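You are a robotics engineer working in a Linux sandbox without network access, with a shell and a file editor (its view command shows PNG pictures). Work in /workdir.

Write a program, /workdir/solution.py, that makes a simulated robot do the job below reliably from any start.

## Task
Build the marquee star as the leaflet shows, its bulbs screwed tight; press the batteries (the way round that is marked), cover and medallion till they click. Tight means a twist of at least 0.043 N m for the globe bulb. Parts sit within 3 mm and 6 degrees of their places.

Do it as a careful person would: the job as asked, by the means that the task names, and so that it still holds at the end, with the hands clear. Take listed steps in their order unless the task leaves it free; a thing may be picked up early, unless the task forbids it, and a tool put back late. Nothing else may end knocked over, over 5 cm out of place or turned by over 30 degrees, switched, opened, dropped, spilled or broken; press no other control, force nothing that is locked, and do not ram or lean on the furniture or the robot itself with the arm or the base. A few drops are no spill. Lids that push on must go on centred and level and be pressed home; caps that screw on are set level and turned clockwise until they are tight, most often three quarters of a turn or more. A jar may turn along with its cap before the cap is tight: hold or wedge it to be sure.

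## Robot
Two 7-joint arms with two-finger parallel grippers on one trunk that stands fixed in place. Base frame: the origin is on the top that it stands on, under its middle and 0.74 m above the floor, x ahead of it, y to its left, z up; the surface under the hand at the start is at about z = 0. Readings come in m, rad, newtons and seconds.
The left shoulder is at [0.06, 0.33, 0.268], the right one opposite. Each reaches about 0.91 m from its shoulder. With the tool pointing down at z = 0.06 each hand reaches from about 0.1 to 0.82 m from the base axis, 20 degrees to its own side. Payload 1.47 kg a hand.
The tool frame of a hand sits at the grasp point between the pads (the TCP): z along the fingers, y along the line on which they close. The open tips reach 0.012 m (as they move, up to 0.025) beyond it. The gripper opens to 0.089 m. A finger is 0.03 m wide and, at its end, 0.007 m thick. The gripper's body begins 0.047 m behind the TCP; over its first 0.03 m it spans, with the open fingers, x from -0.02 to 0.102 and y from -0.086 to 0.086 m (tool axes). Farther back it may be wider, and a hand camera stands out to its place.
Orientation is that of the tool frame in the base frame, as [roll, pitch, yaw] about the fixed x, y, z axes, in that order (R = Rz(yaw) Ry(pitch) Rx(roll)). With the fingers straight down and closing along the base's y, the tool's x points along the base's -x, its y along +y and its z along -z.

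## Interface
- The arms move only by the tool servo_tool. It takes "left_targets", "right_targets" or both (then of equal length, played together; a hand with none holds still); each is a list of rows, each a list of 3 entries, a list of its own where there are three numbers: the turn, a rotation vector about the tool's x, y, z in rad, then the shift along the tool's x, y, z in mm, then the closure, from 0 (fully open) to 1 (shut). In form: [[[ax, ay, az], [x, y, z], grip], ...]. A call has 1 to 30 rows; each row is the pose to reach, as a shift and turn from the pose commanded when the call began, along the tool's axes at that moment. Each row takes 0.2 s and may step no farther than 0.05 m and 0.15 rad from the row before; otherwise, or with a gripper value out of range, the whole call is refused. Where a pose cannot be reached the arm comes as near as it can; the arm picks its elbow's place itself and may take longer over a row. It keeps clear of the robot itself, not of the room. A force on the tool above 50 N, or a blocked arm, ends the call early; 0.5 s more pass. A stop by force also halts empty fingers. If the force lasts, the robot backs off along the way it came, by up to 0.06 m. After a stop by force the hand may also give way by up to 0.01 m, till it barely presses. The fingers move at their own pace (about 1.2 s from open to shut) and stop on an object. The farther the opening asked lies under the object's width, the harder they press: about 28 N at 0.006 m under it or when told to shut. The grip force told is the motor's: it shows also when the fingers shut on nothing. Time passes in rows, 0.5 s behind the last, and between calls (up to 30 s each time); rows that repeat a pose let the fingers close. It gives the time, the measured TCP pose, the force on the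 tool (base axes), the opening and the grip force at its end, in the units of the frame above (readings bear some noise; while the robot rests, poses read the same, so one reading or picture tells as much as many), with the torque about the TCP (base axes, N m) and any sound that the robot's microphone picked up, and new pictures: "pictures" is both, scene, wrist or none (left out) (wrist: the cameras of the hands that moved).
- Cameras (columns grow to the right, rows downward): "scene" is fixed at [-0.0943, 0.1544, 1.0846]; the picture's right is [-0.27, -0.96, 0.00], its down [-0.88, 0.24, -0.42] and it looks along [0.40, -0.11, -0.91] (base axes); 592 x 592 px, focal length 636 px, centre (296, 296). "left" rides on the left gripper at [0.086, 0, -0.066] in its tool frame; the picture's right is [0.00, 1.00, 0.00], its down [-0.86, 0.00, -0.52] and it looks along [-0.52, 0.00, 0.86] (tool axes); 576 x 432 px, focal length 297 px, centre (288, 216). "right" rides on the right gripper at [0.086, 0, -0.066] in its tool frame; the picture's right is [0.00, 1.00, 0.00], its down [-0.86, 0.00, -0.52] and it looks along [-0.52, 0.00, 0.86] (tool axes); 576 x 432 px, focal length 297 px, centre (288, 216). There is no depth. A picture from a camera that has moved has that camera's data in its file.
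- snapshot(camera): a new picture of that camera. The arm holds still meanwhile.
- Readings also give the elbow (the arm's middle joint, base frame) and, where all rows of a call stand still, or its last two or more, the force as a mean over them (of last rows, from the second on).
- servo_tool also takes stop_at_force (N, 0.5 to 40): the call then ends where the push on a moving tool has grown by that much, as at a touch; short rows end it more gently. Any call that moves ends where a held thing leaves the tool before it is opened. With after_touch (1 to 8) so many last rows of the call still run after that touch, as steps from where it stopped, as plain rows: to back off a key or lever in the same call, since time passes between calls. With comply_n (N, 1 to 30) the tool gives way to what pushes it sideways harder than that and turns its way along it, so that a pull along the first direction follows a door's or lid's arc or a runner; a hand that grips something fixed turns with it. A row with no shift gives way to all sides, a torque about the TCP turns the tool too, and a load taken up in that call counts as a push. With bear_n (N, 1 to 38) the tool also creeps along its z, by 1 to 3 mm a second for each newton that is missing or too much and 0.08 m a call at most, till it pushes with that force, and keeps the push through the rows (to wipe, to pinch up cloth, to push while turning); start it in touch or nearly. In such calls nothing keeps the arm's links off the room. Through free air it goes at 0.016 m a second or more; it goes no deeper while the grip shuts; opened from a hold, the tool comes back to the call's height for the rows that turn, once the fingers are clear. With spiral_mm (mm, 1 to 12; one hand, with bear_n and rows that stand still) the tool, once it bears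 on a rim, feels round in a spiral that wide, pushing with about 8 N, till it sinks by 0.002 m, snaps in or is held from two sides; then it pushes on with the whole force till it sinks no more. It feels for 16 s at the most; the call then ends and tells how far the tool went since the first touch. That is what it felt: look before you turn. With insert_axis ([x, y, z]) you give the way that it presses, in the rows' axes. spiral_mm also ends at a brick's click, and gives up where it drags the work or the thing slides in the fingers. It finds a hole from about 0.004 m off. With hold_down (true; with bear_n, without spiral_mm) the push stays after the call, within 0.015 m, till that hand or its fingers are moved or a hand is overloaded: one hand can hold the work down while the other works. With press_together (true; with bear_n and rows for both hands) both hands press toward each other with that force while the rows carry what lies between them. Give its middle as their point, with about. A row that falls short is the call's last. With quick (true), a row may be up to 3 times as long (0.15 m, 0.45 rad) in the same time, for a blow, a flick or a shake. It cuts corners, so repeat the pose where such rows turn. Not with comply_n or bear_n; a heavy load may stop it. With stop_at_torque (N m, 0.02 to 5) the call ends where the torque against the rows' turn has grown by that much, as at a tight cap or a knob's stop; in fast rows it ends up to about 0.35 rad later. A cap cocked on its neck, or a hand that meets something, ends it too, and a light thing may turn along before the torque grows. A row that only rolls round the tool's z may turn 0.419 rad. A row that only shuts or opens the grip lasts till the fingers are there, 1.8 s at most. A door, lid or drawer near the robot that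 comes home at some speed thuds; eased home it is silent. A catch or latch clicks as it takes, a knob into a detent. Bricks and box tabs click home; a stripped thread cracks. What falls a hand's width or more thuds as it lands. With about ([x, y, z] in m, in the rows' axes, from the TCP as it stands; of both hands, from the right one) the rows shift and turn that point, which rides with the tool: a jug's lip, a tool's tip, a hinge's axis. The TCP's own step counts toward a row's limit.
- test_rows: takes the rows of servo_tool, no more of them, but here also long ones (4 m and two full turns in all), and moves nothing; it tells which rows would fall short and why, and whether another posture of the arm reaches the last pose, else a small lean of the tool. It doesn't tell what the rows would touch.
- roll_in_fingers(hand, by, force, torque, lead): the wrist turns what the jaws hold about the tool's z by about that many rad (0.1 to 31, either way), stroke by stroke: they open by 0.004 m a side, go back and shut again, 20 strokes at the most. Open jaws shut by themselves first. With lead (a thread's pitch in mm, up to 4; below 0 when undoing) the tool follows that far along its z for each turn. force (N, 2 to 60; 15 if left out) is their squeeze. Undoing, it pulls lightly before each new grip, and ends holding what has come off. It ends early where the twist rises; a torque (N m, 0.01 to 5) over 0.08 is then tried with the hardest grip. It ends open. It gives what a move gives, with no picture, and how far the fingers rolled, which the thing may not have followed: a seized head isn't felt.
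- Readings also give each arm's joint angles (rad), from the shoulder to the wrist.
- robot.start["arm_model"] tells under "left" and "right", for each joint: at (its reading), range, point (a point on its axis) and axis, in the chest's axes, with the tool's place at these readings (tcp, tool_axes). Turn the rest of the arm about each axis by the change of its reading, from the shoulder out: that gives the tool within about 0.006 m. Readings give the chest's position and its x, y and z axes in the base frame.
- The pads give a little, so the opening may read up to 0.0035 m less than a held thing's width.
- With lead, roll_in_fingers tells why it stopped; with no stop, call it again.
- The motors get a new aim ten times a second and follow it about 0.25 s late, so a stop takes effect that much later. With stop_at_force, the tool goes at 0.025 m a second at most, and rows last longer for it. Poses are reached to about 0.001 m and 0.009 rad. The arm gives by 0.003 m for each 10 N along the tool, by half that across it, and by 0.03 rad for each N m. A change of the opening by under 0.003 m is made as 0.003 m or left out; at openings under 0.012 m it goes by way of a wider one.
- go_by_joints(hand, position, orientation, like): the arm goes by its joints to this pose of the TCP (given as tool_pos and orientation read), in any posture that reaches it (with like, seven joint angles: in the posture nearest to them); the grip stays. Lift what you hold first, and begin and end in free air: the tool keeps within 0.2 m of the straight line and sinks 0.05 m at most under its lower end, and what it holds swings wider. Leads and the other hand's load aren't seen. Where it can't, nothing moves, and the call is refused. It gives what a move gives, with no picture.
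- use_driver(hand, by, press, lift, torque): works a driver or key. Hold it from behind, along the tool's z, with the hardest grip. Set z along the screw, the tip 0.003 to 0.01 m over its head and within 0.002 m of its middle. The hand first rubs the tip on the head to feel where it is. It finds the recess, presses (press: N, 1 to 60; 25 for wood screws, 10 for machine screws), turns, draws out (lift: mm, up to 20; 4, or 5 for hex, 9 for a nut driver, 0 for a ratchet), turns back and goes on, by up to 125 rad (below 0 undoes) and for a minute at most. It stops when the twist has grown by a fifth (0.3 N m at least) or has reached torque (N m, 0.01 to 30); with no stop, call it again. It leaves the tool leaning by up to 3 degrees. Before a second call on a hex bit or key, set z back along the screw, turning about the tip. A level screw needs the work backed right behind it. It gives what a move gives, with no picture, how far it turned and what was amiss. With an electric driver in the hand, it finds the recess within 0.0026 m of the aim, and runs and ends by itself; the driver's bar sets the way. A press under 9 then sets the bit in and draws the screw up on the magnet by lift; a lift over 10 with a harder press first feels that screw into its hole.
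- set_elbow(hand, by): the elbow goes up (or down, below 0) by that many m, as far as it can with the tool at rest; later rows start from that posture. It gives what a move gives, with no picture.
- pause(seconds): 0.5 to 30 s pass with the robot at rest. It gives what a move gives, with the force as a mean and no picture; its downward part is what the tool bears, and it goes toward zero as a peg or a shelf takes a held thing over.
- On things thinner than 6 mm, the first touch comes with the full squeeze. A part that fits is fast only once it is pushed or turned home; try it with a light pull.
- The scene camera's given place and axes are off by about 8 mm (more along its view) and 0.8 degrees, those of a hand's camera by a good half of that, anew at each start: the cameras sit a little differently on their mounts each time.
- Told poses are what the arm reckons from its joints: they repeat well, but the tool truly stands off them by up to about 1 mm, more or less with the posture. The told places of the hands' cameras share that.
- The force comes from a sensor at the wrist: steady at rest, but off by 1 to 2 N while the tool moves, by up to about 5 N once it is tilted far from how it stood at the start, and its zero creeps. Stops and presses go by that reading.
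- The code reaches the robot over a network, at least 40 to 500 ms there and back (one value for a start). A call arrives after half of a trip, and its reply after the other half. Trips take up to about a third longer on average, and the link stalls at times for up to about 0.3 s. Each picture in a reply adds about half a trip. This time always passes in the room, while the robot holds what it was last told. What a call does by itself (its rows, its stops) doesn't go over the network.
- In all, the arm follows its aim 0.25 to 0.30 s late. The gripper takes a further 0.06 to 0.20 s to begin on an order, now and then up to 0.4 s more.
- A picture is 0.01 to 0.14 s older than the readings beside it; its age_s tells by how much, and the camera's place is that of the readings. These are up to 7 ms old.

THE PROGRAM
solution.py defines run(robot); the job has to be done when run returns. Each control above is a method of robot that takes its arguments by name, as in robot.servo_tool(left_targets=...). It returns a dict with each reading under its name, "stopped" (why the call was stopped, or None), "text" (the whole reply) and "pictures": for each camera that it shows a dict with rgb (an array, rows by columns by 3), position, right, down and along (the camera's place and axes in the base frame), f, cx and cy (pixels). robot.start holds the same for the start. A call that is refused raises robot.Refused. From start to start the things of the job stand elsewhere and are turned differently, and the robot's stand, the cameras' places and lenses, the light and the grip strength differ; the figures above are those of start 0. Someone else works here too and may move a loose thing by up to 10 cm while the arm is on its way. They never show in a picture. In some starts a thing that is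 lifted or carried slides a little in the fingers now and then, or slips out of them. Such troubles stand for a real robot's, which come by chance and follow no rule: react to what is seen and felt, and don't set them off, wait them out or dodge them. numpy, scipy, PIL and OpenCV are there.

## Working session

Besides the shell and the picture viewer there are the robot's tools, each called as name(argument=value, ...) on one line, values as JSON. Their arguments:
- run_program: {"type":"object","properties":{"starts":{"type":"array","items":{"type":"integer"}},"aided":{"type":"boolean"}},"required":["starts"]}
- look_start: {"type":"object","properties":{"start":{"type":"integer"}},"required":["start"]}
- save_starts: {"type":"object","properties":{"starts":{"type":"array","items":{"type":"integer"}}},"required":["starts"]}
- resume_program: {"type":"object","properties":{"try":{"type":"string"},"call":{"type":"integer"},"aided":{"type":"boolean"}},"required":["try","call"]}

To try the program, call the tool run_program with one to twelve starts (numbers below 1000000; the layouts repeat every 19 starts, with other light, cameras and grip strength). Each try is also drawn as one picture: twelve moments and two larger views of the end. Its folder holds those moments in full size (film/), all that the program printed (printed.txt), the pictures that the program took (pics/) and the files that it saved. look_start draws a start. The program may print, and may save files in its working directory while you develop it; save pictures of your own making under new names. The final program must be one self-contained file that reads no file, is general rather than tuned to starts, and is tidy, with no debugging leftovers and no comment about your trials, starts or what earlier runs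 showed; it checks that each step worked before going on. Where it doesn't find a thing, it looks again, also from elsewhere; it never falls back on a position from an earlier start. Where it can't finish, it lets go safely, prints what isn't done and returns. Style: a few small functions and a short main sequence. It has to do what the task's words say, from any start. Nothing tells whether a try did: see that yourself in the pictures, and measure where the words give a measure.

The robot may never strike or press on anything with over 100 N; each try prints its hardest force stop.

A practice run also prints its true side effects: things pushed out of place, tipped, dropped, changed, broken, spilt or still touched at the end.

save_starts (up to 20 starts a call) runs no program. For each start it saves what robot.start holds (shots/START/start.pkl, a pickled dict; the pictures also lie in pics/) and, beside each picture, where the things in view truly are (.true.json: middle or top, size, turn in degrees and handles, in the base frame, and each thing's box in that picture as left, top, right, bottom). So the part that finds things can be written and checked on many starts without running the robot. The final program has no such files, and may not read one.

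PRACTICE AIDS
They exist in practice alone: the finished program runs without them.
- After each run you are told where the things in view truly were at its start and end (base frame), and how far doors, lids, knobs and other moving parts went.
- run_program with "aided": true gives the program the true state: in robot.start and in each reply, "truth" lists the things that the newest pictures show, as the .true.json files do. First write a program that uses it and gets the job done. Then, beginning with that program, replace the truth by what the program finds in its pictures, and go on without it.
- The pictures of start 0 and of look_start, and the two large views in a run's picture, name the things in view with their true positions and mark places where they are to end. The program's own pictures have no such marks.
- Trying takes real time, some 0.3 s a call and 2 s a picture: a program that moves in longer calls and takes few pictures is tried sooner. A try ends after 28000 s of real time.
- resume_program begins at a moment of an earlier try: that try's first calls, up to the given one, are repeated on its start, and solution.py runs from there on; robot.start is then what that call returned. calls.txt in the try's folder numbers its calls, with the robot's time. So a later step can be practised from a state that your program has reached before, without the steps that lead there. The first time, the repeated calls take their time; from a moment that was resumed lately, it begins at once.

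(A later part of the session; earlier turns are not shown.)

View /workdir/tmp/mon.jpg

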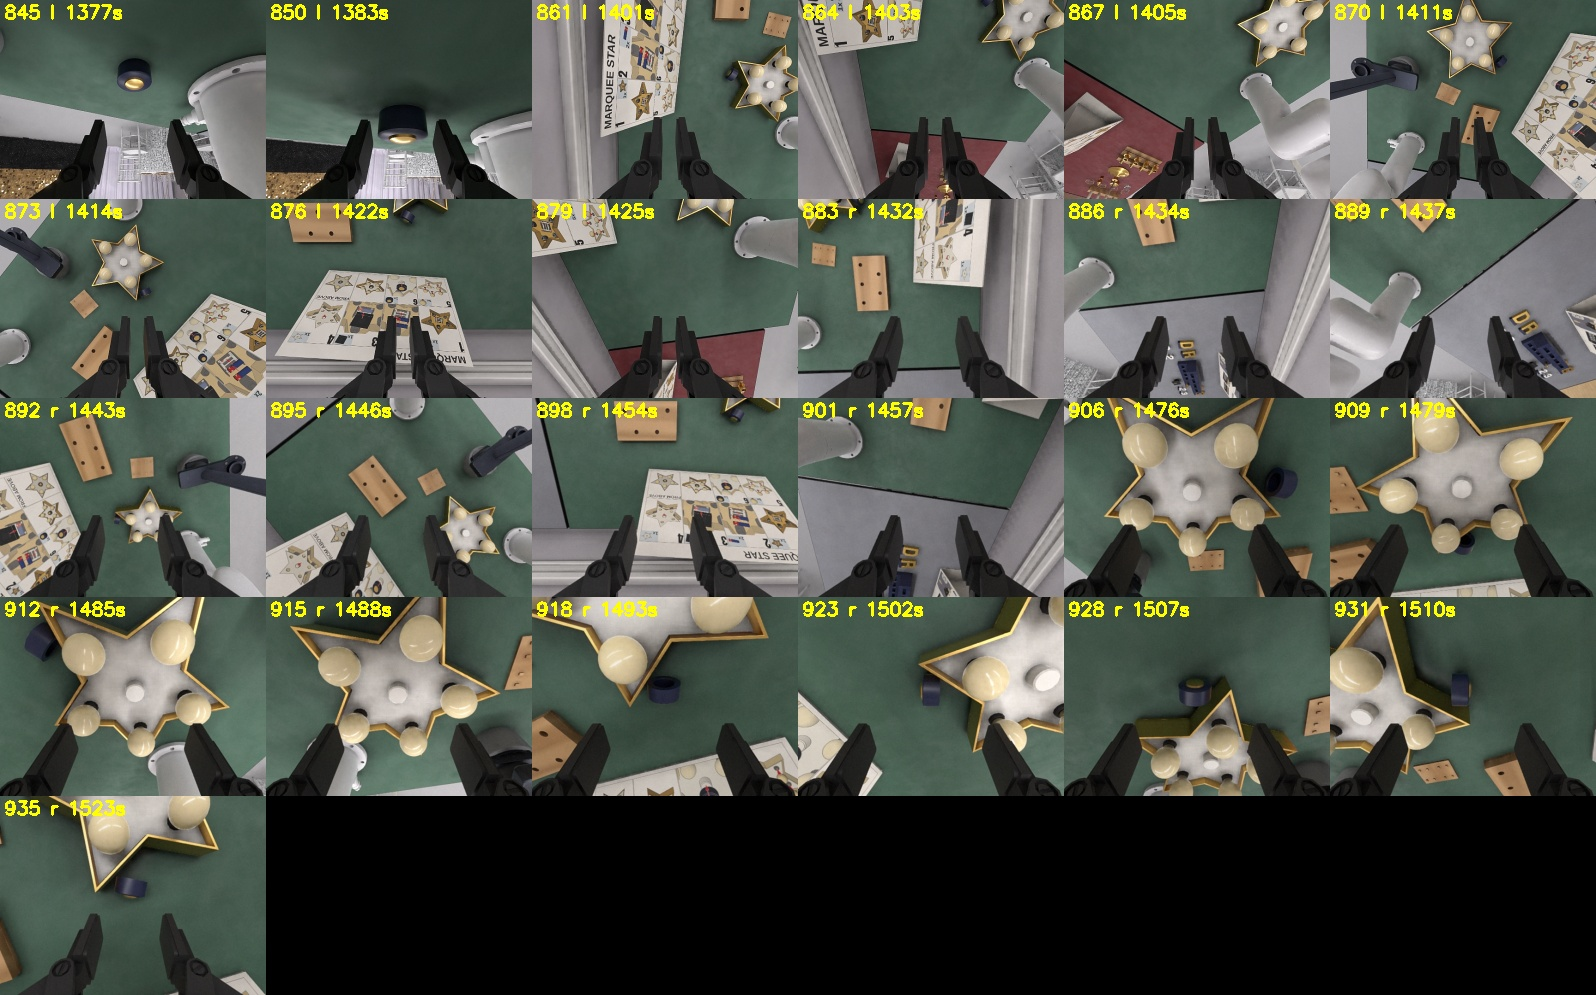

